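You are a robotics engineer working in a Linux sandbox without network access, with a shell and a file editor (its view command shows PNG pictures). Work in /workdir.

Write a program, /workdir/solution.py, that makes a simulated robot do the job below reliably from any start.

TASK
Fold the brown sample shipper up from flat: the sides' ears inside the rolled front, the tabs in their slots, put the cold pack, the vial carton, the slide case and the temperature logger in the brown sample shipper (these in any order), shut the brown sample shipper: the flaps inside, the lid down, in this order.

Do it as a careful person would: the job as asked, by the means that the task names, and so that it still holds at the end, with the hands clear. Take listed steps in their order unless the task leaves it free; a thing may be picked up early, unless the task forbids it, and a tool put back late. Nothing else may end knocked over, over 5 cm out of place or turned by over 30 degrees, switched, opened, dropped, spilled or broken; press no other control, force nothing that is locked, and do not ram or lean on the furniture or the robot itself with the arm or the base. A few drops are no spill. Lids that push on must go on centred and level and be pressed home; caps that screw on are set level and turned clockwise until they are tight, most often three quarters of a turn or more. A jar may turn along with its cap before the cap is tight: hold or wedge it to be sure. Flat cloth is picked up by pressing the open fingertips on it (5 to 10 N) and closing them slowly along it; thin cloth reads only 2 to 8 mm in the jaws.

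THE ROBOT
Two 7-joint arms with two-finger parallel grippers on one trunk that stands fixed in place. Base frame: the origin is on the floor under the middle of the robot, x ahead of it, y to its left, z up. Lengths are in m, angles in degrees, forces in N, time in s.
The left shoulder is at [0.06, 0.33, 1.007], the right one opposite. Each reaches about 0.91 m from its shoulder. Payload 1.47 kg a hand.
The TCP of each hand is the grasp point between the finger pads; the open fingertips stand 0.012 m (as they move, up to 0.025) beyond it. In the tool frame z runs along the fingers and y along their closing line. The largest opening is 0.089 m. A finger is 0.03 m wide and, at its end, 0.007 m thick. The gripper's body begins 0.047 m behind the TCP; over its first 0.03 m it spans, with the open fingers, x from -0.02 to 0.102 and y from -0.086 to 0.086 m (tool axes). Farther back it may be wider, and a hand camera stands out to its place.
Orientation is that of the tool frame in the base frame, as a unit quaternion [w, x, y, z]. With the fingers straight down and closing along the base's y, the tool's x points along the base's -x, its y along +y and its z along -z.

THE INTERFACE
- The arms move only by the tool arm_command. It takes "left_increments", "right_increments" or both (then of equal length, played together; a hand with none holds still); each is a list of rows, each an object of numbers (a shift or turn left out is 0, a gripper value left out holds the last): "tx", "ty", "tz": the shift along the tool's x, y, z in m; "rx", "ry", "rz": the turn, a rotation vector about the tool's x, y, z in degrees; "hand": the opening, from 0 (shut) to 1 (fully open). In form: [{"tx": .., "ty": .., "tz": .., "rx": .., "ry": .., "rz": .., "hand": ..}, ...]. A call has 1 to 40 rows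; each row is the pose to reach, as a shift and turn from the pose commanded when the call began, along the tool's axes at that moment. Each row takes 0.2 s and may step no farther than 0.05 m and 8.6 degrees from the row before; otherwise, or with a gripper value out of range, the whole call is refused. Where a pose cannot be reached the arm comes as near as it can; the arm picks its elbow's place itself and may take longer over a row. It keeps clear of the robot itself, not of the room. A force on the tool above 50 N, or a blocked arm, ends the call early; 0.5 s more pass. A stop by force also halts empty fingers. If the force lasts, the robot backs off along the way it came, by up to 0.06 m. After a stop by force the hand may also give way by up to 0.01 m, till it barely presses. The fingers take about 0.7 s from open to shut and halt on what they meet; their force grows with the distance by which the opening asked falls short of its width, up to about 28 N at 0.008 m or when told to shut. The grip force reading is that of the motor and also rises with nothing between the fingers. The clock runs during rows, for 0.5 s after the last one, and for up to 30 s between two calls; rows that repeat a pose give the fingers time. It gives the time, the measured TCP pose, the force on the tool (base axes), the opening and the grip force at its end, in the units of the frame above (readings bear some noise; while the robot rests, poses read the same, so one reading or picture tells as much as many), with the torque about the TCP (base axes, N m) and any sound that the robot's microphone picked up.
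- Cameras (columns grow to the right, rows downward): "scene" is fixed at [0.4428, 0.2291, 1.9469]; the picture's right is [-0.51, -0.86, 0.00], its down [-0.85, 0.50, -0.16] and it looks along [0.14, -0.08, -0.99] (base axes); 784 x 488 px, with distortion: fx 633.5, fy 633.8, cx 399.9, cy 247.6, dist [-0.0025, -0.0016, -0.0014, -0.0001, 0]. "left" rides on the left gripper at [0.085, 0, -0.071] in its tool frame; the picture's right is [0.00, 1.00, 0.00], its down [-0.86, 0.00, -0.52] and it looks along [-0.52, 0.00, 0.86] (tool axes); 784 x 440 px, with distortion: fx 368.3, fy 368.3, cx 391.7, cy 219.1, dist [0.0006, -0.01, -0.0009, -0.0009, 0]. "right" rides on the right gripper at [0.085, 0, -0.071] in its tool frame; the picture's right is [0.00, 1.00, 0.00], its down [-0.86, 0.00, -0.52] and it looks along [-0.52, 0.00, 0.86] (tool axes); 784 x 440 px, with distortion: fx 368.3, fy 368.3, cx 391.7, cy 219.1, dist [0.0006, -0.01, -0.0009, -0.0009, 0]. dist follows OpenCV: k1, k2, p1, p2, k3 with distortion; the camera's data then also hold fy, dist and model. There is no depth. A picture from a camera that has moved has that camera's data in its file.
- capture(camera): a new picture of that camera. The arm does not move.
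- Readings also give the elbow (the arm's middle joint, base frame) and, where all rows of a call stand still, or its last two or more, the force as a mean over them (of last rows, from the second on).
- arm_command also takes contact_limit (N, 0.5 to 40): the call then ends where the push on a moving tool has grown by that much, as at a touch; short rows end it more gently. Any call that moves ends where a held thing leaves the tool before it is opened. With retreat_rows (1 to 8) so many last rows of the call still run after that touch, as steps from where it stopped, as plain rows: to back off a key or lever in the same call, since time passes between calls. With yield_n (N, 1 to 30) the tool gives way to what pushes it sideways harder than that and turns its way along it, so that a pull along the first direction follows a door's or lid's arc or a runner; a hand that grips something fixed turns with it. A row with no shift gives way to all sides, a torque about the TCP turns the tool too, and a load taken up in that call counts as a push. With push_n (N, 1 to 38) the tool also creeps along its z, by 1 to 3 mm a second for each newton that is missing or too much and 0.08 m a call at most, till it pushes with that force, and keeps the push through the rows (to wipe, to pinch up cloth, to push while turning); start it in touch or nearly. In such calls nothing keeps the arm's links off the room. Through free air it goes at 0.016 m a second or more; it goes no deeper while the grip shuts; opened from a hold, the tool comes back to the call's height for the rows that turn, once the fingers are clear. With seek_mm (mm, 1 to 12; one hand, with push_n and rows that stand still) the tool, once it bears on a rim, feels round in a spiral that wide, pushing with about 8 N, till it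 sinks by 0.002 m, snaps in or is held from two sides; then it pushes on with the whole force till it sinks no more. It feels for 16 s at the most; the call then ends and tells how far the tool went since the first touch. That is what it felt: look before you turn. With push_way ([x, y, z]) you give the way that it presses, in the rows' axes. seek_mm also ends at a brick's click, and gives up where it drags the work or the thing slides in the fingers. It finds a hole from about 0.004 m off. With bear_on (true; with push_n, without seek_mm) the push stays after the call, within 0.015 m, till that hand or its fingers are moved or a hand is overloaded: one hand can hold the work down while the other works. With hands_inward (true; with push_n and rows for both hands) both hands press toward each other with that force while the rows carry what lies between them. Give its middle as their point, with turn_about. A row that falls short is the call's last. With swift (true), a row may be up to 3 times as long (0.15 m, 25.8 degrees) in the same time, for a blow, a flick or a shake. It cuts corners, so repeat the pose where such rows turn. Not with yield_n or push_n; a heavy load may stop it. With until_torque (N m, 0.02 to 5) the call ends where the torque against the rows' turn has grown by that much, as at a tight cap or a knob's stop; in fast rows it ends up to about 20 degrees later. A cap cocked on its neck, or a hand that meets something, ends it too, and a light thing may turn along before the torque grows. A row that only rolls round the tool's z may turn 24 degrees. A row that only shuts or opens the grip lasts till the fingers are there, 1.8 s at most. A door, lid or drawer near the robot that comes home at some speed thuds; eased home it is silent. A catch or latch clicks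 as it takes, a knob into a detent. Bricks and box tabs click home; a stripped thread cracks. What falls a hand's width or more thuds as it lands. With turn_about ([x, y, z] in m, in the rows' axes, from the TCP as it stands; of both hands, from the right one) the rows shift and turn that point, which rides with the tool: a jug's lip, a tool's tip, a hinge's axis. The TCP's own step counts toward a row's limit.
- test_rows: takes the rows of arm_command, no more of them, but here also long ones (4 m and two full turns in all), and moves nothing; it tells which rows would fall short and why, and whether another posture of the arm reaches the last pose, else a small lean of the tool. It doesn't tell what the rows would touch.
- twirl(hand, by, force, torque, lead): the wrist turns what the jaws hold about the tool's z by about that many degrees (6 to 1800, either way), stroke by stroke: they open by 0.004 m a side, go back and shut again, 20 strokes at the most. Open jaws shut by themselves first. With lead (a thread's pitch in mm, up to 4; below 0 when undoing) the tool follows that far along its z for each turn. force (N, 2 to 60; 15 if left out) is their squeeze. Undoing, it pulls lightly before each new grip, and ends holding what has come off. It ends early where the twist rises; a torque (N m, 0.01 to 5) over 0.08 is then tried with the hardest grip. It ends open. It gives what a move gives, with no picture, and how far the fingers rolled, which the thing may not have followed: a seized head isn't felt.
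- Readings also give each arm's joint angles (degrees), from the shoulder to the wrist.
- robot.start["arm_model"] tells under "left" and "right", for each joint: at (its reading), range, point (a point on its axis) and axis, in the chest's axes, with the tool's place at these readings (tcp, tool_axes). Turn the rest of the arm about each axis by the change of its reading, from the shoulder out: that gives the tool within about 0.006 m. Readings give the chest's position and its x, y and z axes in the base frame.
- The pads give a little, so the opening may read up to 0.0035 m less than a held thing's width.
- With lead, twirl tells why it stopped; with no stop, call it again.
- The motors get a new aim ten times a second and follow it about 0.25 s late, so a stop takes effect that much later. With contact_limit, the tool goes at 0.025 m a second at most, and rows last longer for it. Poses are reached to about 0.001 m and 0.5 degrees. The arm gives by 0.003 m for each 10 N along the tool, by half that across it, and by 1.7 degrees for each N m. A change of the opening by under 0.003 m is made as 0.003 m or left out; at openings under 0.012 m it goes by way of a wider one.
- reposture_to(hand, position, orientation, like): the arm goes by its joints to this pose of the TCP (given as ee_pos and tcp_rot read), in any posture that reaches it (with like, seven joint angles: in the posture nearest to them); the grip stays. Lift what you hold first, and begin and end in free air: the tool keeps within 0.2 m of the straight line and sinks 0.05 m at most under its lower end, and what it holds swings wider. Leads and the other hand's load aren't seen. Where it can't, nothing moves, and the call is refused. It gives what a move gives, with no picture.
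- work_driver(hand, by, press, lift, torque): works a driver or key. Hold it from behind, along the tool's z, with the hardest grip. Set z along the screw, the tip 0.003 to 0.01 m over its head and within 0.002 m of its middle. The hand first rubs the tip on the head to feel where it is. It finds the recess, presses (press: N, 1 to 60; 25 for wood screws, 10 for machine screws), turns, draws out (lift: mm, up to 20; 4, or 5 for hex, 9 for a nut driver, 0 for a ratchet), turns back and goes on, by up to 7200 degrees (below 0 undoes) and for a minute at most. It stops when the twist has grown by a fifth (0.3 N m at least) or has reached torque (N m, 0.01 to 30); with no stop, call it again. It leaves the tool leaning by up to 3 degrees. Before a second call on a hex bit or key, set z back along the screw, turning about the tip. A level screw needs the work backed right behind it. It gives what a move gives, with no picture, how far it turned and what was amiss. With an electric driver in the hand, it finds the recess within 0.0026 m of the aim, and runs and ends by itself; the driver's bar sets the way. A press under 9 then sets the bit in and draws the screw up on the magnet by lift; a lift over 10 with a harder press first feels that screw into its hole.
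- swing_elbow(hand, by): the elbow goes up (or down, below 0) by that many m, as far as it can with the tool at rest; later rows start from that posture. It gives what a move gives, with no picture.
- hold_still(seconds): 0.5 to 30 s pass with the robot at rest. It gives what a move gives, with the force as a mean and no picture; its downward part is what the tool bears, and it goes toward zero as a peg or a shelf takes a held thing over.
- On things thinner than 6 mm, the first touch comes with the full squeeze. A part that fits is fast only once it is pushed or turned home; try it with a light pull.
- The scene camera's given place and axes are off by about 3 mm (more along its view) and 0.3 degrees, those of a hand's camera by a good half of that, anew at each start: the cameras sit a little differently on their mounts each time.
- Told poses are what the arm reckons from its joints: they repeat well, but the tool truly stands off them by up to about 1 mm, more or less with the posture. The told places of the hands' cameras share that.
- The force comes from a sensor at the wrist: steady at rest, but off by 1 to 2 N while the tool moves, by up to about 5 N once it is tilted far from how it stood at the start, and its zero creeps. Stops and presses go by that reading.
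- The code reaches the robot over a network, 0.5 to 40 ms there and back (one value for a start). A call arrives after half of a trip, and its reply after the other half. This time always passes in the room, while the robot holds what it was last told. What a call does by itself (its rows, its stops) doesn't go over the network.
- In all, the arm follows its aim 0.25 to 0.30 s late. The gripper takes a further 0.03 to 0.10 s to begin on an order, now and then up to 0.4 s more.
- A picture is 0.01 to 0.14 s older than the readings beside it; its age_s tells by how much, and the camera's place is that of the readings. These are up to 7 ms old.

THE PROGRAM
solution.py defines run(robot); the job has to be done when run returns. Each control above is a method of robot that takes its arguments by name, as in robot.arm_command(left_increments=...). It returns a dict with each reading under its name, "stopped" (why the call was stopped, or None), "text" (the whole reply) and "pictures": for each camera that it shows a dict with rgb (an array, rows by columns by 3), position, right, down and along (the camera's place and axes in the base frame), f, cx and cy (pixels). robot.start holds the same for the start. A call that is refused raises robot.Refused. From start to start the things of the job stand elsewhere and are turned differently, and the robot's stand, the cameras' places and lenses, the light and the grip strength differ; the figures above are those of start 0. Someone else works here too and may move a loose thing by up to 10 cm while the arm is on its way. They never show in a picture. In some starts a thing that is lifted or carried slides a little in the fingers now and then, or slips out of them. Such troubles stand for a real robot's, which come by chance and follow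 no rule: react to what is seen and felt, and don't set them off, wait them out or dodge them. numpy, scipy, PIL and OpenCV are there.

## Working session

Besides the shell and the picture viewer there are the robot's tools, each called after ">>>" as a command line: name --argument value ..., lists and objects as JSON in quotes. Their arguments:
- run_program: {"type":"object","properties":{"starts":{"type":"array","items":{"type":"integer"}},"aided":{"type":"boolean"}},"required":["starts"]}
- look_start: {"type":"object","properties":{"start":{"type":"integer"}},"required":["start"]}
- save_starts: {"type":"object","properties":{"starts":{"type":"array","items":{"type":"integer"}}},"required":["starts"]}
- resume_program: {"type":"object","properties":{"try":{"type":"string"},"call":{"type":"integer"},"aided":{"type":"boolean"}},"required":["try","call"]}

Start 0 reads:
t: 0.0
left_ee_pos: [0.3413, 0.1916, 1.1651]
left_tcp_rot: [0.0, 0.0, 1.0, -0.001]
left_ft_force: [0.0, 0.0, 0.0]
left_wrist_torque: [0.0, 0.0, 0.0]
left_grip_width: 0.0888
left_gripper_force: 0.0
left_joint angles: [75.2, -35.4, -29.9, 109.8, -17.1, 101.2, -133.4]
left_elbow: [0.051, 0.465, 1.2719]
right_ee_pos: [0.366, -0.1386, 1.105]
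right_tcp_rot: [0.0, 0.0, 1.0, 0.0]
right_ft_force: [0.0, 0.0, 0.0]
right_wrist_torque: [0.0, 0.0, 0.0]
right_grip_width: 0.0888
right_gripper_force: 0.1
right_joint angles: [57.5, -23.9, -19.6, 116.0, -7.9, 86.7, -140.0]
right_elbow: [0.0351, -0.4019, 1.2949]
chest position: [-0.0001, 0.0001, 1.0069]
chest axes: [[1.0, -0.0002, 0.0], [0.0002, 1.0, 0.0], [0.0, 0.0, 1.0]]
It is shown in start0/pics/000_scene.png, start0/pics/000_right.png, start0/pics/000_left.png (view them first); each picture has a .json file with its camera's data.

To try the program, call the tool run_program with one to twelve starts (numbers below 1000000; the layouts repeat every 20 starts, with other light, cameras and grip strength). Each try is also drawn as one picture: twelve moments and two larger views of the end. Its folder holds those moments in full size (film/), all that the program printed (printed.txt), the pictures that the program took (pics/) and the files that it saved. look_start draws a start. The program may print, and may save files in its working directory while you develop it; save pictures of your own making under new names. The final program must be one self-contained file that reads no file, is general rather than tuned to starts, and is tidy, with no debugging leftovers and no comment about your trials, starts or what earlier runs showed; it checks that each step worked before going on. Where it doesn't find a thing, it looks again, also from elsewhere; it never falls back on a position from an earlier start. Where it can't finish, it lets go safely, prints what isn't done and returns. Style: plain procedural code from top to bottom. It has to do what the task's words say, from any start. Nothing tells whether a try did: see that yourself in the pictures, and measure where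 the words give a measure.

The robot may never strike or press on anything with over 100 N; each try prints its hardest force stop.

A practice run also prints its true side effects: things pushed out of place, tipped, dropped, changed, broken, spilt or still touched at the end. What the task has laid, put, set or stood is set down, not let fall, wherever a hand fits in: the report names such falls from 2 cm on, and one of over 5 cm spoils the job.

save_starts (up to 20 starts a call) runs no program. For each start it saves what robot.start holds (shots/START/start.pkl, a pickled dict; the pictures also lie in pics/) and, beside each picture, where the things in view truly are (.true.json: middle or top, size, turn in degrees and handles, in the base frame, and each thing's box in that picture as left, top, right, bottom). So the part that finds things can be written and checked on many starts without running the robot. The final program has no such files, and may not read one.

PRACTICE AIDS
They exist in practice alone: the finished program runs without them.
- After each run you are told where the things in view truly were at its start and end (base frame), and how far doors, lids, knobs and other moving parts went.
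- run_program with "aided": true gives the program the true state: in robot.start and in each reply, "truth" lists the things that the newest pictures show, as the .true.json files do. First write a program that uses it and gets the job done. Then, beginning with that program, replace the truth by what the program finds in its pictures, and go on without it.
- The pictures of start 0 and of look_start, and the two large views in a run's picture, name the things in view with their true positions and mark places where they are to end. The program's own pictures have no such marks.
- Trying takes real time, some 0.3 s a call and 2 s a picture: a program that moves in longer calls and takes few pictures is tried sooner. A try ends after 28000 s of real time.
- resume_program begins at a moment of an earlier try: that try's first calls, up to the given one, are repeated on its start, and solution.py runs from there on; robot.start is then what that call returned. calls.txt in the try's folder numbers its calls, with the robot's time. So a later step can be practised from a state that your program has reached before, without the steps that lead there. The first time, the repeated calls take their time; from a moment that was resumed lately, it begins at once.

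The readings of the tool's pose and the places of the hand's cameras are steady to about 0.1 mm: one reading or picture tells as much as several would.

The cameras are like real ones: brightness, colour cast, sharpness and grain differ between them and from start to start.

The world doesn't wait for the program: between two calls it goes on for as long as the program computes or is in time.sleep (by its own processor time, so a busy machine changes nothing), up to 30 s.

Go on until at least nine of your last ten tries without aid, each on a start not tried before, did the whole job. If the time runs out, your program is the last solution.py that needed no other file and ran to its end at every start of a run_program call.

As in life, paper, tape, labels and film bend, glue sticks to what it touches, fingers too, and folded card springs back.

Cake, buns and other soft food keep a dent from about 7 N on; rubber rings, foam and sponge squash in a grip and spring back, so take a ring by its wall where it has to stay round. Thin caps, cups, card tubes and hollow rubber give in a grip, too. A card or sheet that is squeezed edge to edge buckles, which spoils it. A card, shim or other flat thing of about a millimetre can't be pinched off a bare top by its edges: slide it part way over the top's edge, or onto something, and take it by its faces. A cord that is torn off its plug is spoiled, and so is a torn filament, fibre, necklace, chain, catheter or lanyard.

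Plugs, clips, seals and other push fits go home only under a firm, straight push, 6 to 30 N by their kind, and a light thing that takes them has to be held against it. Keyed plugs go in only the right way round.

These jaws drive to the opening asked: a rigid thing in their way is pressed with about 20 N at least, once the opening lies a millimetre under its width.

```bash
cd /workdir; ls -laR . | head -50; cat start0/pics/*.json; nproc; free -g; python3 -c "import cv2, scipy, numpy; print(cv2.__version__, scipy.__version__, numpy.__version__)"; pip list 2>/dev/null
```

```text
.:
total 16
drwxr-xr-x  4 agent agent 4096 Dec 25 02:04 .
drwxr-xr-x 22 root  root  4096 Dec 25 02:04 ..
drwxr-xr-x  2 agent agent 4096 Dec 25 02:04 pics
drwxr-xr-x  3 agent agent 4096 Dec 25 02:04 start0

./pics:
total 8
drwxr-xr-x 2 agent agent 4096 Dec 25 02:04 .
drwxr-xr-x 4 agent agent 4096 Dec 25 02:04 ..

./start0:
total 12
drwxr-xr-x 3 agent agent 4096 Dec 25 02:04 .
drwxr-xr-x 4 agent agent 4096 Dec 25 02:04 ..
drwxr-xr-x 2 agent agent 4096 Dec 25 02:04 pics

./start0/pics:
total 1500
drwxr-xr-x 2 agent agent   4096 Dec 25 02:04 .
drwxr-xr-x 3 agent agent   4096 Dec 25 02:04 ..
-rw-r--r-- 1 agent agent    272 Jan  1  1970 000_left.json
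-rw-r--r-- 1 agent agent 500630 Jan  1  1970 000_left.png
-rw-r--r-- 1 agent agent    275 Jan  1  1970 000_right.json
-rw-r--r-- 1 agent agent 441874 Jan  1  1970 000_right.png
-rw-r--r-- 1 agent agent    280 Jan  1  1970 000_scene.json
-rw-r--r-- 1 agent agent 567057 Jan  1  1970 000_scene.png
{"position": [0.2554, 0.1916, 1.2349], "right": [0.0008, 1.0, -0.0021], "down": [0.8554, 0.0004, 0.518], "along": [0.518, -0.0022, -0.8553], "f": 368.3, "cx": 391.7, "cy": 219.1, "fy": 368.3, "dist": [0.0006, -0.01, -0.0009, -0.0009, 0], "model": "radial", "age_s": 0.054}{"position": [0.2815, -0.1378, 1.1756], "right": [0.0011, 1.0, 0.0003], "down": [0.8553, -0.0011, 0.5181], "along": [0.5181, -0.0003, -0.8553], "f": 368.3, "cx": 391.7, "cy": 219.1, "fy": 368.3, "dist": [0.0006, -0.01, -0.0009, -0.0009, 0], "model": "radial", "age_s": 0.046}{"position": [0.4428, 0.2291, 1.9469], "right": [-0.5051, -0.8631, 0.0], "down": [-0.8517, 0.4985, -0.1617], "along": [0.1395, -0.0817, -0.9868], "f": 633.5, "cx": 399.9, "cy": 247.6, "fy": 633.8, "dist": [-0.0025, -0.0016, -0.0014, -0.0001, 0], "model": "radial", "age_s": 0.052}2
               total        used        free      shared  buff/cache   available
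Mem:               3           0           3           0           0           3
Swap:              0           0           0
4.12.0 1.16.1 2.3.5
```

View /workdir/start0/pics/000_scene.png

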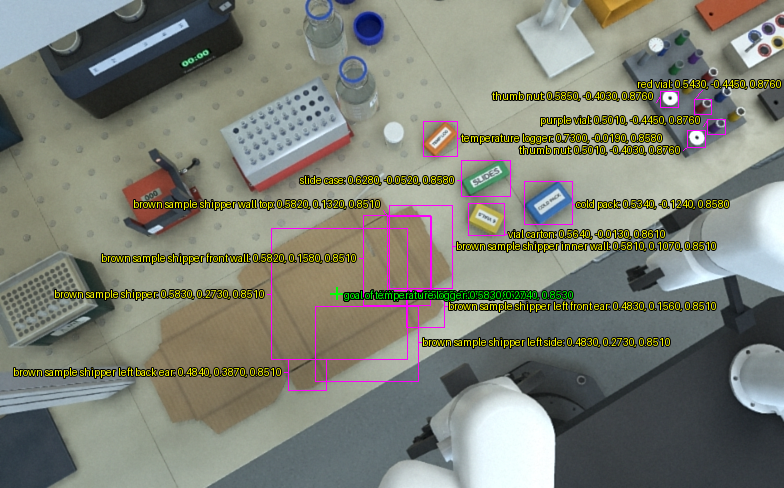

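View /workdir/start0/pics/000_right.png

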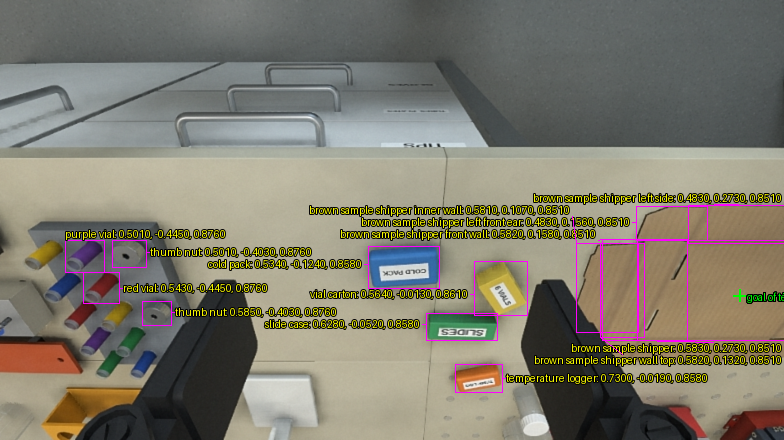

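View /workdir/start0/pics/000_left.png

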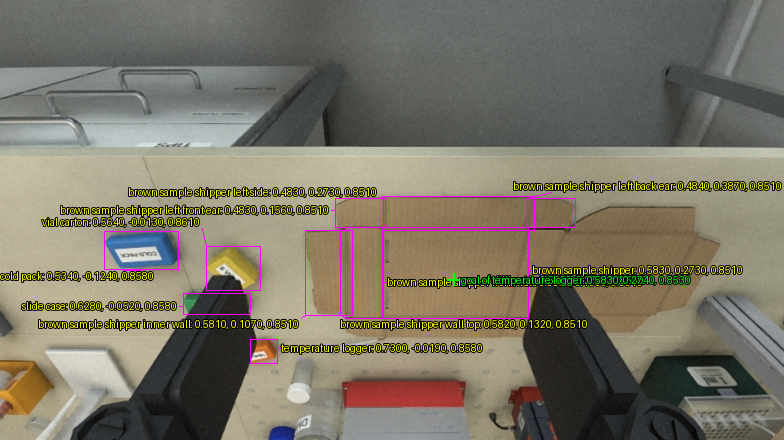

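>>> save_starts --starts '[0,1,2,3,4,5,6,7,8,9,10,11,12,13,14,15,16,17,18,19]'

```text
shots/0: start.pkl, pics/000_scene.true.json, pics/000_right.true.json, pics/000_left.true.json
shots/1: start.pkl, pics/000_scene.true.json, pics/000_right.true.json, pics/000_left.true.json
shots/2: start.pkl, pics/000_scene.true.json, pics/000_right.true.json, pics/000_left.true.json
shots/3: start.pkl, pics/000_scene.true.json, pics/000_right.true.json, pics/000_left.true.json
shots/4: start.pkl, pics/000_scene.true.json, pics/000_right.true.json, pics/000_left.true.json
shots/5: start.pkl, pics/000_scene.true.json, pics/000_right.true.json, pics/000_left.true.json
shots/6: start.pkl, pics/000_scene.true.json, pics/000_right.true.json, pics/000_left.true.json
shots/7: start.pkl, pics/000_scene.true.json, pics/000_right.true.json, pics/000_left.true.json
shots/8: start.pkl, pics/000_scene.true.json, pics/000_right.true.json, pics/000_left.true.json
shots/9: start.pkl, pics/000_scene.true.json, pics/000_right.true.json, pics/000_left.true.json
shots/10: start.pkl, pics/000_scene.true.json, pics/000_right.true.json, pics/000_left.true.json
shots/11: start.pkl, pics/000_scene.true.json, pics/000_right.true.json, pics/000_left.true.json
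shots/12: start.pkl, pics/000_scene.true.json, pics/000_right.true.json, pics/000_left.true.json
shots/13: start.pkl, pics/000_scene.true.json, pics/000_right.true.json, pics/000_left.true.json
shots/14: start.pkl, pics/000_scene.true.json, pics/000_right.true.json, pics/000_left.true.json
shots/15: start.pkl, pics/000_scene.true.json, pics/000_right.true.json, pics/000_left.true.json
shots/16: start.pkl, pics/000_scene.true.json, pics/000_right.true.json, pics/000_left.true.json
shots/17: start.pkl, pics/000_scene.true.json, pics/000_right.true.json, pics/000_left.true.json
shots/18: start.pkl, pics/000_scene.true.json, pics/000_right.true.json, pics/000_left.true.json
shots/19: start.pkl, pics/000_scene.true.json, pics/000_right.true.json, pics/000_left.true.json
```

```bash
cd /workdir; ls -R shots/0; cat shots/0/pics/000_scene.true.json; echo; python3 -c "
import pickle
d=pickle.load(open('shots/0/start.pkl','rb'))
for k,v in d.items():
    if k=='pictures':
        for c,p in v.items(): print(c,{a:(b.shape if a=='rgb' else b) for a,b in p.items()})
    else: print(k,repr(v))
"
```

```text
shots/0:
pics
start.pkl

shots/0/pics:
000_left.json
000_left.png
000_left.true.json
000_right.json
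000_right.png
000_right.true.json
000_scene.json
000_scene.png
000_scene.true.json
{"time_s": 0.0, "things": [{"name": "brown sample shipper", "centre": [0.583, 0.273, 0.851], "size": [0.153, 0.183, 0.003], "yaw": 0.0, "tilt": 0, "foot_top_z": [0.85, 0.853], "box": [271, 228, 407, 359]}, {"name": "cold pack", "centre": [0.534, -0.124, 0.858], "size": [0.075, 0.045, 0.017], "yaw": -85.0, "tilt": 0, "foot_top_z": [0.85, 0.867], "box": [524, 181, 572, 224]}, {"name": "brown sample shipper inside", "top": [0.583, 0.274, 0.853], "size": [0.126, 0.146], "yaw": 0.0}, {"name": "vial carton", "centre": [0.564, -0.013, 0.861], "size": [0.052, 0.036, 0.022], "yaw": 33.0, "tilt": 0, "foot_top_z": [0.85, 0.872], "box": [468, 203, 504, 235]}, {"name": "slide case", "centre": [0.628, -0.052, 0.858], "size": [0.082, 0.03, 0.017], "yaw": -91.0, "tilt": 0, "foot_top_z": [0.85, 0.867], "box": [461, 160, 510, 196]}, {"name": "temperature logger", "centre": [0.73, -0.019, 0.858], "size": [0.06, 0.032, 0.016], "yaw": -74.0, "tilt": 0, "foot_top_z": [0.85, 0.866], "box": [423, 121, 457, 156]}, {"name": "brown sample shipper left front ear", "centre": [0.483, 0.156, 0.851], "handles": [[0.492, 0.134, 0.851]], "moves": "turns", "axis": [-1.0, 0.01, 0.0], "pivot": [0.482, 0.185, 0.851], "now": -0.0, "shut_open": [90.0, 0.0], "box": [406, 291, 444, 327]}, {"name": "brown sample shipper left side", "centre": [0.483, 0.273, 0.851], "moves": "turns", "axis": [0.01, 1.0, 0.0], "pivot": [0.506, 0.273, 0.851], "now": 0.0, "shut_open": [90.0, 0.0], "box": [315, 306, 418, 381]}, {"name": "thumb nut", "centre": [0.501, -0.403, 0.876], "size": [0.027, 0.027, 0.016], "yaw": -90.0, "tilt": 0, "foot_top_z": [0.868, 0.884], "box": [687, 130, 705, 147]}, {"name": "brown sample shipper left back ear", "centre": [0.484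, 0.387, 0.851], "handles": [[0.494, 0.406, 0.851]], "moves": "turns", "axis": [1.0, -0.01, 0.0], "pivot": [0.483, 0.361, 0.851], "now": 0.0, "shut_open": [90.0, 0.0], "box": [288, 359, 326, 390]}, {"name": "brown sample shipper front wall", "centre": [0.582, 0.158, 0.851], "moves": "turns", "axis": [-1.0, 0.01, 0.0], "pivot": [0.582, 0.181, 0.851], "now": -0.0, "shut_open": [90.0, 0.0], "box": [363, 215, 430, 305]}, {"name": "brown sample shipper wall top", "centre": [0.582, 0.132, 0.851], "moves": "turns", "axis": [-1.0, 0.01, 0.0], "pivot": [0.582, 0.136, 0.851], "now": 0.0, "shut_open": [90.0, 0.0], "box": [387, 216, 431, 290]}, {"name": "brown sample shipper inner wall", "centre": [0.581, 0.107, 0.851], "handles": [[0.581, 0.093, 0.851]], "moves": "turns", "axis": [-1.0, 0.01, 0.0], "pivot": [0.582, 0.129, 0.851], "now": 0.0, "shut_open": [90.0, 0.0], "box": [389, 205, 452, 288]}, {"name": "purple vial", "centre": [0.501, -0.445, 0.876], "size": [0.015, 0.015, 0.045], "yaw": -90.0, "tilt": 0, "foot_top_z": [0.854, 0.899], "box": [707, 119, 725, 134]}, {"name": "thumb nut", "centre": [0.585, -0.403, 0.876], "size": [0.027, 0.027, 0.016], "yaw": -90.0, "tilt": 0, "foot_top_z": [0.868, 0.884], "box": [660, 91, 678, 107]}, {"name": "red vial", "centre": [0.543, -0.445, 0.876], "size": [0.015, 0.015, 0.045], "yaw": -90.0, "tilt": 0, "foot_top_z": [0.854, 0.899], "box": [694, 99, 711, 114]}]}
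stopped None
text 't: 0.0\nleft_ee_pos: [0.3413, 0.1916, 1.1651]\nleft_tcp_rot: [0.0, 0.0, 1.0, -0.001]\nleft_ft_force: [0.0, 0.0, 0.0]\nleft_wrist_torque: [0.0, 0.0, 0.0]\nleft_grip_width: 0.0888\nleft_gripper_force: 0.0\nleft_joint angles: [75.2, -35.4, -29.9, 109.8, -17.1, 101.2, -133.4]\nleft_elbow: [0.051, 0.465, 1.2719]\nright_ee_pos: [0.366, -0.1386, 1.105]\nright_tcp_rot: [0.0, 0.0, 1.0, 0.0]\nright_ft_force: [0.0, 0.0, 0.0]\nright_wrist_torque: [0.0, 0.0, 0.0]\nright_grip_width: 0.0888\nright_gripper_force: 0.1\nright_joint angles: [57.5, -23.9, -19.6, 116.0, -7.9, 86.7, -140.0]\nright_elbow: [0.0351, -0.4019, 1.2949]\nchest position: [-0.0001, 0.0001, 1.0069]\nchest axes: [[1.0, -0.0002, 0.0], [0.0002, 1.0, 0.0], [0.0, 0.0, 1.0]]'
t 0.0
left_ee_pos [0.3413, 0.1916, 1.1651]
left_tcp_rot [0.0, 0.0, 1.0, -0.001]
left_ft_force [0.0, 0.0, 0.0]
left_wrist_torque [0.0, 0.0, 0.0]
left_grip_width 0.0888
left_gripper_force 0.0
left_joint angles [75.2, -35.4, -29.9, 109.8, -17.1, 101.2, -133.4]
left_elbow [0.051, 0.465, 1.2719]
right_ee_pos [0.366, -0.1386, 1.105]
right_tcp_rot [0.0, 0.0, 1.0, 0.0]
right_ft_force [0.0, 0.0, 0.0]
right_wrist_torque [0.0, 0.0, 0.0]
right_grip_width 0.0888
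right_gripper_force 0.1
right_joint angles [57.5, -23.9, -19.6, 116.0, -7.9, 86.7, -140.0]
right_elbow [0.0351, -0.4019, 1.2949]
chest position [-0.0001, 0.0001, 1.0069]
chest axes [[1.0, -0.0002, 0.0], [0.0002, 1.0, 0.0], [0.0, 0.0, 1.0]]
scene {'position': array([0.4428, 0.2291, 1.9469]), 'right': array([-0.5051, -0.8631,  0.    ]), 'down': array([-0.8517,  0.4985, -0.1617]), 'along': array([ 0.1395, -0.0817, -0.9868]), 'f': 633.5, 'cx': 399.9, 'cy': 247.6, 'fy': 633.8, 'dist': array([-0.0025, -0.0016, -0.0014, -0.0001,  0.    ]), 'model': 'radial', 'age_s': 0.052, 'rgb': (488, 784, 3)}
right {'position': array([ 0.2815, -0.1378,  1.1756]), 'right': array([1.1e-03, 1.0e+00, 3.0e-04]), 'down': array([ 0.8553, -0.0011,  0.5181]), 'along': array([ 5.181e-01, -3.000e-04, -8.553e-01]), 'f': 368.3, 'cx': 391.7, 'cy': 219.1, 'fy': 368.3, 'dist': array([ 0.0006, -0.01  , -0.0009, -0.0009,  0.    ]), 'model': 'radial', 'age_s': 0.046, 'rgb': (440, 784, 3)}
left {'position': array([0.2554, 0.1916, 1.2349]), 'right': array([ 8.0e-04,  1.0e+00, -2.1e-03]), 'down': array([8.554e-01, 4.000e-04, 5.180e-01]), 'along': array([ 0.518 , -0.0022, -0.8553]), 'f': 368.3, 'cx': 391.7, 'cy': 219.1, 'fy': 368.3, 'dist': array([ 0.0006, -0.01  , -0.0009, -0.0009,  0.    ]), 'model': 'radial', 'age_s': 0.054, 'rgb': (440, 784, 3)}
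arm_model {'left': {'at': [75.19, -35.45, -29.93, 109.81, -17.11, 101.23, -133.42], 'range': [[-175.0, 175.0], [-116.0, 118.0], [-175.0, 175.0], [-3.0, 181.0], [-175.0, 175.0], [-95.0, 178.0], [-175.0, 175.0]], 'point': [[0.06, 0.33, 0.0], [0.06, 0.33, 0.0], [0.0166, 0.4943, 0.2387], [0.0514, 0.4651, 0.2651], [0.2888, 0.2475, 0.4051], [0.2888, 0.2475, 0.4051], [0.341, 0.1921, 0.3082]], 'axis': [[0.0, 0.0, -1.0], [0.9668, 0.2556, 0.0], [0.1482, -0.5607, -0.8147], [0.734, 0.6145, -0.2893], [-0.6738, 0.7122, -0.1968], [0.7265, 0.6871, -0.001], [-0.0007, 0.0022, 1.0]], 'slides': [False, False, False, False, False, False, False], 'tcp': [0.3412, 0.1918, 0.1584], 'tool_axes': [[-1.0, 0.0002, -0.0007], [0.0002, 1.0, -0.0022], [0.0007, -0.0022, -1.0]]}, 'right': {'at': [57.55, -23.92, -19.63, 116.02, -7.87, 86.65, -140.02], 'range': [[-175.0, 175.0], [-116.0, 118.0], [-175.0, 175.0], [-3.0, 181.0], [-175.0, 175.0], [-95.0, 178.0], [-175.0, 175.0]], 'point': [[0.06, -0.33, 0.0], [0.06, -0.33, 0.0], [-0.0037, -0.4302, 0.2678], [0.0354, -0.4016, 0.2879], [0.3077, -0.1873, 0.3447], [0.3077, -0.1873, 0.3447], [0.366, -0.1385, 0.2478]], 'axis': [[0.0, 0.0, 1.0], [-0.8438, 0.5366, 0.0], [-0.2176, -0.3421, 0.9141], [-0.6301, 0.7645, 0.1362], [0.7653, 0.641, -0.0578], [-0.6421, 0.7666, -0.0005], [0.0008, 0.0, -1.0]], 'slides': [False, False, False, False, False, False, False], 'tcp': [0.3662, -0.1385, 0.098], 'tool_axes': [[-1.0, 0.0005, -0.0008], [0.0005, 1.0, 0.0], [0.0008, 0.0, -1.0]]}}
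```

```bash
cd /workdir; cat > sheet.py <<'E'
import sys
from PIL import Image, ImageDraw
def sheet(files,out,cols=3,scale=1.0,labels=None):
    ims=[Image.open(f).convert('RGB') if isinstance(f,str) else Image.fromarray(f) for f in files]
    w=int(max(i.width for i in ims)*scale); h=int(max(i.height for i in ims)*scale)
    rows=(len(ims)+cols-1)//cols
    S=Image.new('RGB',(w*cols,h*rows))
    for k,i in enumerate(ims):
        i=i.resize((int(i.width*scale),int(i.height*scale)),Image.LANCZOS)
        ImageDraw.Draw(i).text((3,3),labels[k] if labels else (files[k] if isinstance(files[k],str) else str(k)),fill=(255,255,0))
        S.paste(i,((k%cols)*w,(k//cols)*h))
    S.save(out)
if __name__=='__main__':
    sheet(sys.argv[4:],sys.argv[1],int(sys.argv[2]),float(sys.argv[3]))
E
mkdir -p v; python3 sheet.py v/s.png 4 0.62 $(for i in $(seq 0 19); do echo shots/$i/pics/000_scene.png; done)
python3 -c "
import json,pickle
for i in range(20):
    T={}
    for c in ['scene','left','right']:
        for t in json.load(open(f'shots/{i}/pics/000_{c}.true.json'))['things']: T[t['name']]=t
    d=pickle.load(open(f'shots/{i}/start.pkl','rb'))
    print(i,d['chest position'],d['left_ee_pos'],d['right_ee_pos'])
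    for n in ['brown sample shipper','brown sample shipper inside','cold pack','vial carton','slide case','temperature logger']:
        t=T.get(n)
        if t: print('   ',n,t.get('centre',t.get('top')),t['size'],t['yaw'])
    print('   ',[ (n[21:],T[n]['pivot']) for n in T if 'shipper' in n and 'pivot' in T[n]])
"
```

```text
0 [-0.0001, 0.0001, 1.0069] [0.3413, 0.1916, 1.1651] [0.366, -0.1386, 1.105]
    brown sample shipper [0.583, 0.273, 0.851] [0.153, 0.183, 0.003] 0.0
    brown sample shipper inside [0.583, 0.274, 0.853] [0.126, 0.146] 0.0
    cold pack [0.534, -0.124, 0.858] [0.075, 0.045, 0.017] -85.0
    vial carton [0.564, -0.013, 0.861] [0.052, 0.036, 0.022] 33.0
    slide case [0.628, -0.052, 0.858] [0.082, 0.03, 0.017] -91.0
    temperature logger [0.73, -0.019, 0.858] [0.06, 0.032, 0.016] -74.0
    [('left front ear', [0.482, 0.185, 0.851]), ('left side', [0.506, 0.273, 0.851]), ('left back ear', [0.483, 0.361, 0.851]), ('front wall', [0.582, 0.181, 0.851]), ('wall top', [0.582, 0.136, 0.851]), ('inner wall', [0.582, 0.129, 0.851])]
1 [-0.0001, 0.0, 1.0071] [0.3287, 0.213, 1.1623] [0.3828, -0.0827, 1.1793]
    brown sample shipper [0.572, 0.222, 0.851] [0.153, 0.183, 0.003] -2.0
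    brown sample shipper inside [0.573, 0.223, 0.853] [0.126, 0.146] -2.0
    cold pack [0.451, -0.02, 0.858] [0.075, 0.045, 0.017] -87.0
    vial carton [0.519, -0.029, 0.861] [0.052, 0.036, 0.022] -106.0
    slide case [0.637, -0.062, 0.858] [0.082, 0.03, 0.017] -91.0
    temperature logger [0.708, -0.047, 0.858] [0.06, 0.032, 0.016] -100.0
    [('left side', [0.496, 0.224, 0.851]), ('left front ear', [0.47, 0.136, 0.851]), ('left back ear', [0.475, 0.313, 0.851]), ('inner wall', [0.569, 0.078, 0.851]), ('front wall', [0.57, 0.13, 0.851]), ('wall top', [0.569, 0.085, 0.851]), ('back wall', [0.575, 0.313, 0.851]), ('left lid wing', [0.507, 0.447, 0.851])]
2 [-0.0, -0.0, 1.007] [0.3731, 0.118, 1.1317] [0.344, -0.1877, 1.1379]
    brown sample shipper [0.428, 0.086, 0.851] [0.153, 0.183, 0.003] 9.0
    brown sample shipper inside [0.428, 0.088, 0.853] [0.126, 0.146] 9.0
    cold pack [0.379, -0.2, 0.858] [0.075, 0.045, 0.017] -6.0
    vial carton [0.47, -0.187, 0.861] [0.052, 0.036, 0.022] -91.0
    slide case [0.527, -0.188, 0.858] [0.082, 0.03, 0.017] -97.0
    temperature logger [0.585, -0.1, 0.858] [0.06, 0.032, 0.016] -78.0
    [('left side', [0.353, 0.075, 0.851]), ('left back ear', [0.317, 0.158, 0.851]), ('back wall', [0.415, 0.177, 0.851]), ('left front ear', [0.343, -0.016, 0.851]), ('right side', [0.504, 0.097, 0.851]), ('front wall', [0.442, -0.005, 0.851]), ('inner wall', [0.45, -0.056, 0.851]), ('right back ear', [0.514, 0.188, 0.851]), ('wall top', [0.449, -0.049, 0.851]), ('lid', [0.408, 0.221, 0.851])]
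3 [0.0002, -0.0001, 1.0069] [0.3636, 0.1451, 1.1429] [0.3772, -0.1054, 1.0908]
    brown sample shipper [0.475, 0.199, 0.851] [0.153, 0.183, 0.003] -21.0
    brown sample shipper inside [0.475, 0.201, 0.853] [0.126, 0.146] -21.0
    cold pack [0.376, -0.071, 0.858] [0.075, 0.045, 0.017] -126.0
    vial carton [0.477, -0.073, 0.861] [0.052, 0.036, 0.022] -93.0
    slide case [0.534, -0.072, 0.858] [0.082, 0.03, 0.017] -81.0
    temperature logger [0.602, -0.024, 0.858] [0.06, 0.032, 0.016] -96.0
    [('inner wall', [0.423, 0.066, 0.851]), ('left front ear', [0.35, 0.153, 0.851]), ('wall top', [0.426, 0.072, 0.851]), ('front wall', [0.442, 0.114, 0.851]), ('left side', [0.403, 0.227, 0.851]), ('right front ear', [0.536, 0.081, 0.851]), ('right side', [0.546, 0.172, 0.851]), ('left back ear', [0.414, 0.318, 0.851]), ('back wall', [0.508, 0.285, 0.851])]
4 [-0.0001, 0.0, 1.0071] [0.3777, 0.1037, 1.1257] [0.3508, -0.172, 1.1902]
    brown sample shipper [0.608, 0.073, 0.851] [0.153, 0.183, 0.003] 18.0
    brown sample shipper inside [0.608, 0.075, 0.853] [0.126, 0.146] 18.0
    cold pack [0.524, -0.224, 0.858] [0.075, 0.045, 0.017] 112.0
    vial carton [0.6, -0.172, 0.861] [0.052, 0.036, 0.022] -99.0
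    slide case [0.67, -0.244, 0.858] [0.082, 0.03, 0.017] -84.0
    temperature logger [0.742, -0.19, 0.858] [0.06, 0.032, 0.016] -78.0
    [('left back ear', [0.486, 0.126, 0.851]), ('left side', [0.536, 0.049, 0.851]), ('left lid wing', [0.471, 0.263, 0.851]), ('back wall', [0.58, 0.16, 0.851]), ('lid', [0.566, 0.203, 0.851]), ('left front ear', [0.541, -0.042, 0.851]), ('front wall', [0.637, -0.014, 0.851]), ('right back ear', [0.676, 0.188, 0.851]), ('lid flap', [0.512, 0.367, 0.851]), ('wall top', [0.651, -0.057, 0.851])]
5 [0.0, -0.0, 1.007] [0.373, 0.1182, 1.1675] [0.3451, -0.1849, 1.1889]
    brown sample shipper [0.552, 0.096, 0.851] [0.153, 0.183, 0.003] -19.0
    brown sample shipper inside [0.553, 0.097, 0.853] [0.126, 0.146] -19.0
    cold pack [0.476, -0.185, 0.858] [0.075, 0.045, 0.017] -97.0
    vial carton [0.631, -0.115, 0.861] [0.052, 0.036, 0.022] -78.0
    slide case [0.609, -0.21, 0.858] [0.082, 0.03, 0.017] -90.0
    temperature logger [0.715, -0.231, 0.858] [0.06, 0.032, 0.016] -121.0
    [('left side', [0.48, 0.121, 0.851]), ('left front ear', [0.429, 0.045, 0.851]), ('left back ear', [0.486, 0.212, 0.851]), ('front wall', [0.522, 0.009, 0.851]), ('wall top', [0.508, -0.033, 0.851]), ('inner wall', [0.506, -0.04, 0.851]), ('back wall', [0.582, 0.183, 0.851]), ('left lid wing', [0.556, 0.33, 0.851]), ('right side', [0.624, 0.071, 0.851]), ('right front ear', [0.618, -0.02, 0.851])]
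6 [-0.0, -0.0, 1.0071] [0.3696, 0.1307, 1.1878] [0.3872, -0.2518, 1.1189]
    brown sample shipper [0.526, 0.113, 0.851] [0.153, 0.183, 0.003] -7.0
    brown sample shipper inside [0.526, 0.115, 0.853] [0.126, 0.146] -7.0
    cold pack [0.429, -0.17, 0.858] [0.075, 0.045, 0.017] 57.0
    vial carton [0.509, -0.174, 0.861] [0.052, 0.036, 0.022] -96.0
    slide case [0.575, -0.192, 0.858] [0.082, 0.03, 0.017] -93.0
    temperature logger [0.644, -0.194, 0.858] [0.06, 0.032, 0.016] -101.0
    [('left side', [0.45, 0.122, 0.851]), ('inner wall', [0.509, -0.029, 0.851]), ('left back ear', [0.437, 0.213, 0.851]), ('left front ear', [0.417, 0.037, 0.851]), ('wall top', [0.51, -0.022, 0.851]), ('front wall', [0.515, 0.022, 0.851])]
7 [-0.0001, -0.0001, 1.007] [0.3607, 0.1524, 1.1097] [0.3513, -0.1726, 1.1698]
    brown sample shipper [0.453, 0.109, 0.851] [0.153, 0.183, 0.003] 25.0
    brown sample shipper inside [0.452, 0.111, 0.853] [0.126, 0.146] 25.0
    cold pack [0.374, -0.125, 0.858] [0.075, 0.045, 0.017] -165.0
    vial carton [0.457, -0.158, 0.861] [0.052, 0.036, 0.022] -82.0
    slide case [0.521, -0.19, 0.858] [0.082, 0.03, 0.017] -106.0
    temperature logger [0.634, -0.134, 0.858] [0.06, 0.032, 0.016] 51.0
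    [('left back ear', [0.325, 0.148, 0.851]), ('back wall', [0.414, 0.192, 0.851]), ('left side', [0.383, 0.077, 0.851]), ('left lid wing', [0.294, 0.282, 0.851]), ('lid', [0.396, 0.233, 0.851]), ('right back ear', [0.506, 0.231, 0.851]), ('right side', [0.522, 0.141, 0.851]), ('left front ear', [0.399, -0.013, 0.851]), ('front wall', [0.491, 0.026, 0.851]), ('right lid wing', [0.425, 0.342, 0.851])]
8 [0.0, 0.0001, 1.0068] [0.3828, 0.0832, 1.1748] [0.3911, -0.2474, 1.1151]
    brown sample shipper [0.405, 0.064, 0.851] [0.153, 0.183, 0.003] -29.0
    brown sample shipper inside [0.406, 0.065, 0.853] [0.126, 0.146] -29.0
    cold pack [0.331, -0.214, 0.858] [0.075, 0.045, 0.017] -138.0
    vial carton [0.414, -0.199, 0.861] [0.052, 0.036, 0.022] -83.0
    slide case [0.469, -0.238, 0.858] [0.082, 0.03, 0.017] 87.0
    temperature logger [0.551, -0.178, 0.858] [0.06, 0.032, 0.016] 162.0
    [('right front ear', [0.451, -0.061, 0.851]), ('inner wall', [0.337, -0.062, 0.851]), ('wall top', [0.34, -0.056, 0.851]), ('left side', [0.338, 0.101, 0.851]), ('front wall', [0.361, -0.016, 0.851]), ('back wall', [0.449, 0.144, 0.851]), ('left back ear', [0.36, 0.189, 0.851]), ('right side', [0.473, 0.027, 0.851])]
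9 [-0.0001, 0.0001, 1.007] [0.3706, 0.127, 1.1559] [0.3322, -0.2064, 1.1532]
    brown sample shipper [0.517, 0.077, 0.851] [0.153, 0.183, 0.003] -4.0
    brown sample shipper inside [0.517, 0.079, 0.853] [0.126, 0.146] -4.0
    cold pack [0.42, -0.233, 0.858] [0.075, 0.045, 0.017] -79.0
    vial carton [0.508, -0.18, 0.861] [0.052, 0.036, 0.022] -87.0
    slide case [0.57, -0.206, 0.858] [0.082, 0.03, 0.017] -102.0
    temperature logger [0.661, -0.187, 0.858] [0.06, 0.032, 0.016] -73.0
    [('left side', [0.44, 0.082, 0.851]), ('left back ear', [0.423, 0.172, 0.851]), ('left front ear', [0.411, -0.004, 0.851]), ('back wall', [0.523, 0.168, 0.851]), ('left lid wing', [0.46, 0.305, 0.851]), ('inner wall', [0.507, -0.066, 0.851]), ('front wall', [0.51, -0.015, 0.851]), ('wall top', [0.507, -0.059, 0.851]), ('lid', [0.526, 0.213, 0.851]), ('right side', [0.593, 0.072, 0.851])]
10 [-0.0, -0.0, 1.0069] [0.3342, 0.2033, 1.1593] [0.3799, -0.571, 1.1024]
    brown sample shipper [0.552, 0.216, 0.851] [0.153, 0.183, 0.003] 2.0
    brown sample shipper inside [0.552, 0.217, 0.853] [0.126, 0.146] 2.0
    cold pack [0.538, -0.117, 0.858] [0.075, 0.045, 0.017] -98.0
    vial carton [0.509, -0.025, 0.861] [0.052, 0.036, 0.022] -105.0
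    slide case [0.629, -0.059, 0.858] [0.082, 0.03, 0.017] -72.0
    temperature logger [0.701, -0.03, 0.858] [0.06, 0.032, 0.016] -115.0
    [('left side', [0.476, 0.213, 0.851]), ('left front ear', [0.456, 0.123, 0.851]), ('left back ear', [0.449, 0.3, 0.851])]
11 [-0.0, 0.0001, 1.0069] [0.3786, 0.0967, 1.1733] [0.3492, -0.1778, 1.1453]
    brown sample shipper [0.364, 0.125, 0.851] [0.153, 0.183, 0.003] -4.0
    brown sample shipper inside [0.364, 0.127, 0.853] [0.126, 0.146] -4.0
    cold pack [0.337, -0.121, 0.858] [0.075, 0.045, 0.017] -80.0
    vial carton [0.415, -0.096, 0.861] [0.052, 0.036, 0.022] -148.0
    slide case [0.482, -0.094, 0.858] [0.082, 0.03, 0.017] -81.0
    temperature logger [0.562, -0.109, 0.858] [0.06, 0.032, 0.016] -105.0
    [('inner wall', [0.355, -0.018, 0.851]), ('right side', [0.44, 0.121, 0.851]), ('front wall', [0.358, 0.034, 0.851]), ('wall top', [0.355, -0.011, 0.851]), ('left side', [0.287, 0.13, 0.851]), ('right front ear', [0.458, 0.031, 0.851]), ('back wall', [0.369, 0.217, 0.851]), ('left front ear', [0.259, 0.043, 0.851]), ('right back ear', [0.469, 0.207, 0.851])]
12 [0.0002, 0.0001, 1.0071] [0.3747, 0.1122, 1.1143] [0.3801, -0.2638, 1.1169]
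    brown sample shipper [0.403, 0.091, 0.851] [0.153, 0.183, 0.003] 12.0
    brown sample shipper inside [0.403, 0.092, 0.853] [0.126, 0.146] 12.0
    cold pack [0.304, -0.131, 0.858] [0.075, 0.045, 0.017] -91.0
    vial carton [0.385, -0.157, 0.861] [0.052, 0.036, 0.022] -99.0
    slide case [0.476, -0.173, 0.858] [0.082, 0.03, 0.017] -71.0
    temperature logger [0.575, -0.211, 0.858] [0.06, 0.032, 0.016] -84.0
    [('left side', [0.329, 0.074, 0.851]), ('back wall', [0.384, 0.18, 0.851]), ('left back ear', [0.287, 0.155, 0.851]), ('right side', [0.478, 0.107, 0.851]), ('front wall', [0.423, 0.001, 0.851]), ('right back ear', [0.482, 0.198, 0.851]), ('left front ear', [0.325, -0.017, 0.851]), ('wall top', [0.432, -0.043, 0.851]), ('right front ear', [0.52, 0.026, 0.851])]
13 [-0.0001, -0.0001, 1.007] [0.4202, 0.1937, 1.0874] [0.3691, -0.1309, 1.1378]
    brown sample shipper [0.384, 0.196, 0.851] [0.153, 0.183, 0.003] -15.0
    brown sample shipper inside [0.384, 0.197, 0.853] [0.126, 0.146] -15.0
    cold pack [0.33, -0.074, 0.858] [0.075, 0.045, 0.017] -94.0
    vial carton [0.413, -0.09, 0.861] [0.052, 0.036, 0.022] 83.0
    slide case [0.478, -0.104, 0.858] [0.082, 0.03, 0.017] -74.0
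    temperature logger [0.54, -0.138, 0.858] [0.06, 0.032, 0.016] -92.0
    [('right side', [0.458, 0.175, 0.851]), ('back wall', [0.408, 0.284, 0.851]), ('right back ear', [0.504, 0.254, 0.851]), ('front wall', [0.36, 0.107, 0.851]), ('left side', [0.31, 0.216, 0.851]), ('right front ear', [0.457, 0.084, 0.851]), ('wall top', [0.348, 0.064, 0.851])]
14 [-0.0001, -0.0, 1.0068] [0.378, 0.1034, 1.1041] [0.3344, -0.2044, 1.1439]
    brown sample shipper [0.479, 0.132, 0.851] [0.153, 0.183, 0.003] -20.0
    brown sample shipper inside [0.48, 0.133, 0.853] [0.126, 0.146] -20.0
    cold pack [0.372, -0.181, 0.858] [0.075, 0.045, 0.017] -85.0
    vial carton [0.455, -0.128, 0.861] [0.052, 0.036, 0.022] 87.0
    slide case [0.517, -0.183, 0.858] [0.082, 0.03, 0.017] -76.0
    temperature logger [0.601, -0.174, 0.858] [0.06, 0.032, 0.016] -118.0
    [('left front ear', [0.355, 0.084, 0.851]), ('left side', [0.407, 0.158, 0.851]), ('front wall', [0.447, 0.046, 0.851]), ('wall top', [0.432, 0.004, 0.851]), ('inner wall', [0.429, -0.003, 0.851]), ('left back ear', [0.416, 0.249, 0.851]), ('right front ear', [0.542, 0.014, 0.851]), ('right side', [0.551, 0.105, 0.851]), ('back wall', [0.511, 0.218, 0.851])]
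15 [-0.0001, -0.0, 1.0071] [0.3701, 0.1268, 1.1559] [0.3702, -0.1282, 1.1784]
    brown sample shipper [0.475, 0.188, 0.851] [0.153, 0.183, 0.003] -14.0
    brown sample shipper inside [0.475, 0.189, 0.853] [0.126, 0.146] -14.0
    cold pack [0.364, -0.063, 0.858] [0.075, 0.045, 0.017] -102.0
    vial carton [0.443, -0.079, 0.861] [0.052, 0.036, 0.022] -119.0
    slide case [0.522, -0.084, 0.858] [0.082, 0.03, 0.017] -82.0
    temperature logger [0.593, -0.077, 0.858] [0.06, 0.032, 0.016] -76.0
    [('left front ear', [0.357, 0.126, 0.851]), ('left side', [0.401, 0.206, 0.851]), ('front wall', [0.453, 0.099, 0.851]), ('wall top', [0.442, 0.055, 0.851]), ('inner wall', [0.44, 0.048, 0.851]), ('right front ear', [0.551, 0.078, 0.851]), ('left back ear', [0.399, 0.297, 0.851]), ('right side', [0.549, 0.169, 0.851]), ('back wall', [0.497, 0.276, 0.851])]
16 [-0.0001, 0.0001, 1.007] [0.3742, 0.1148, 1.157] [0.3512, -0.1744, 1.1339]
    brown sample shipper [0.471, 0.171, 0.851] [0.153, 0.183, 0.003] -19.0
    brown sample shipper inside [0.471, 0.172, 0.853] [0.126, 0.146] -19.0
    cold pack [0.423, -0.175, 0.858] [0.075, 0.045, 0.017] -69.0
    vial carton [0.379, -0.051, 0.861] [0.052, 0.036, 0.022] -177.0
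    slide case [0.525, -0.076, 0.858] [0.082, 0.03, 0.017] -90.0
    temperature logger [0.632, -0.096, 0.858] [0.06, 0.032, 0.016] 160.0
    [('left front ear', [0.348, 0.119, 0.851]), ('front wall', [0.441, 0.084, 0.851]), ('left side', [0.398, 0.195, 0.851]), ('wall top', [0.427, 0.041, 0.851]), ('inner wall', [0.425, 0.035, 0.851]), ('right front ear', [0.537, 0.055, 0.851]), ('right side', [0.543, 0.146, 0.851]), ('left back ear', [0.404, 0.286, 0.851]), ('back wall', [0.5, 0.257, 0.851])]
17 [0.0001, -0.0001, 1.0068] [0.37, 0.1283, 1.1822] [0.3508, -0.174, 1.1643]
    brown sample shipper [0.489, 0.071, 0.851] [0.153, 0.183, 0.003] -25.0
    brown sample shipper inside [0.49, 0.073, 0.853] [0.126, 0.146] -25.0
    cold pack [0.471, -0.214, 0.858] [0.075, 0.045, 0.017] -90.0
    vial carton [0.51, -0.134, 0.861] [0.052, 0.036, 0.022] -91.0
    slide case [0.559, -0.167, 0.858] [0.082, 0.03, 0.017] -89.0
    temperature logger [0.662, -0.128, 0.858] [0.06, 0.032, 0.016] 178.0
    [('left side', [0.42, 0.103, 0.851]), ('inner wall', [0.43, -0.059, 0.851]), ('wall top', [0.432, -0.053, 0.851]), ('left back ear', [0.435, 0.193, 0.851]), ('left front ear', [0.362, 0.032, 0.851]), ('front wall', [0.451, -0.012, 0.851]), ('back wall', [0.527, 0.155, 0.851]), ('right front ear', [0.543, -0.05, 0.851]), ('left lid wing', [0.517, 0.304, 0.851]), ('right side', [0.559, 0.039, 0.851])]
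18 [-0.0, -0.0, 1.0069] [0.3645, 0.1429, 1.1677] [0.3749, -0.1166, 1.1877]
    brown sample shipper [0.373, 0.161, 0.851] [0.153, 0.183, 0.003] 11.0
    brown sample shipper inside [0.372, 0.162, 0.853] [0.126, 0.146] 11.0
    cold pack [0.322, -0.082, 0.858] [0.075, 0.045, 0.017] -117.0
    vial carton [0.406, -0.13, 0.861] [0.052, 0.036, 0.022] -76.0
    slide case [0.479, -0.101, 0.858] [0.082, 0.03, 0.017] -93.0
    temperature logger [0.559, -0.108, 0.858] [0.06, 0.032, 0.016] 85.0
    [('left side', [0.298, 0.146, 0.851]), ('front wall', [0.39, 0.071, 0.851]), ('right side', [0.448, 0.175, 0.851]), ('wall top', [0.399, 0.027, 0.851]), ('back wall', [0.355, 0.251, 0.851]), ('left front ear', [0.292, 0.055, 0.851]), ('right front ear', [0.488, 0.093, 0.851]), ('inner wall', [0.4, 0.02, 0.851]), ('left back ear', [0.258, 0.228, 0.851]), ('right back ear', [0.454, 0.266, 0.851])]
19 [-0.0001, 0.0001, 1.0069] [0.3515, 0.1727, 1.1729] [0.3699, -0.1289, 1.1245]
    brown sample shipper [0.465, 0.198, 0.851] [0.153, 0.183, 0.003] 0.0
    brown sample shipper inside [0.465, 0.2, 0.853] [0.126, 0.146] 0.0
    cold pack [0.414, -0.04, 0.858] [0.075, 0.045, 0.017] -74.0
    vial carton [0.506, -0.083, 0.861] [0.052, 0.036, 0.022] -88.0
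    slide case [0.571, -0.143, 0.858] [0.082, 0.03, 0.017] -96.0
    temperature logger [0.645, -0.132, 0.858] [0.06, 0.032, 0.016] -81.0
    [('left side', [0.388, 0.198, 0.851]), ('inner wall', [0.465, 0.055, 0.851]), ('left front ear', [0.365, 0.11, 0.851]), ('wall top', [0.465, 0.062, 0.851]), ('left back ear', [0.365, 0.286, 0.851]), ('front wall', [0.465, 0.107, 0.851]), ('back wall', [0.465, 0.29, 0.851]), ('right side', [0.541, 0.198, 0.851]), ('right front ear', [0.565, 0.11, 0.851]), ('left lid wing', [0.393, 0.422, 0.851])]
```

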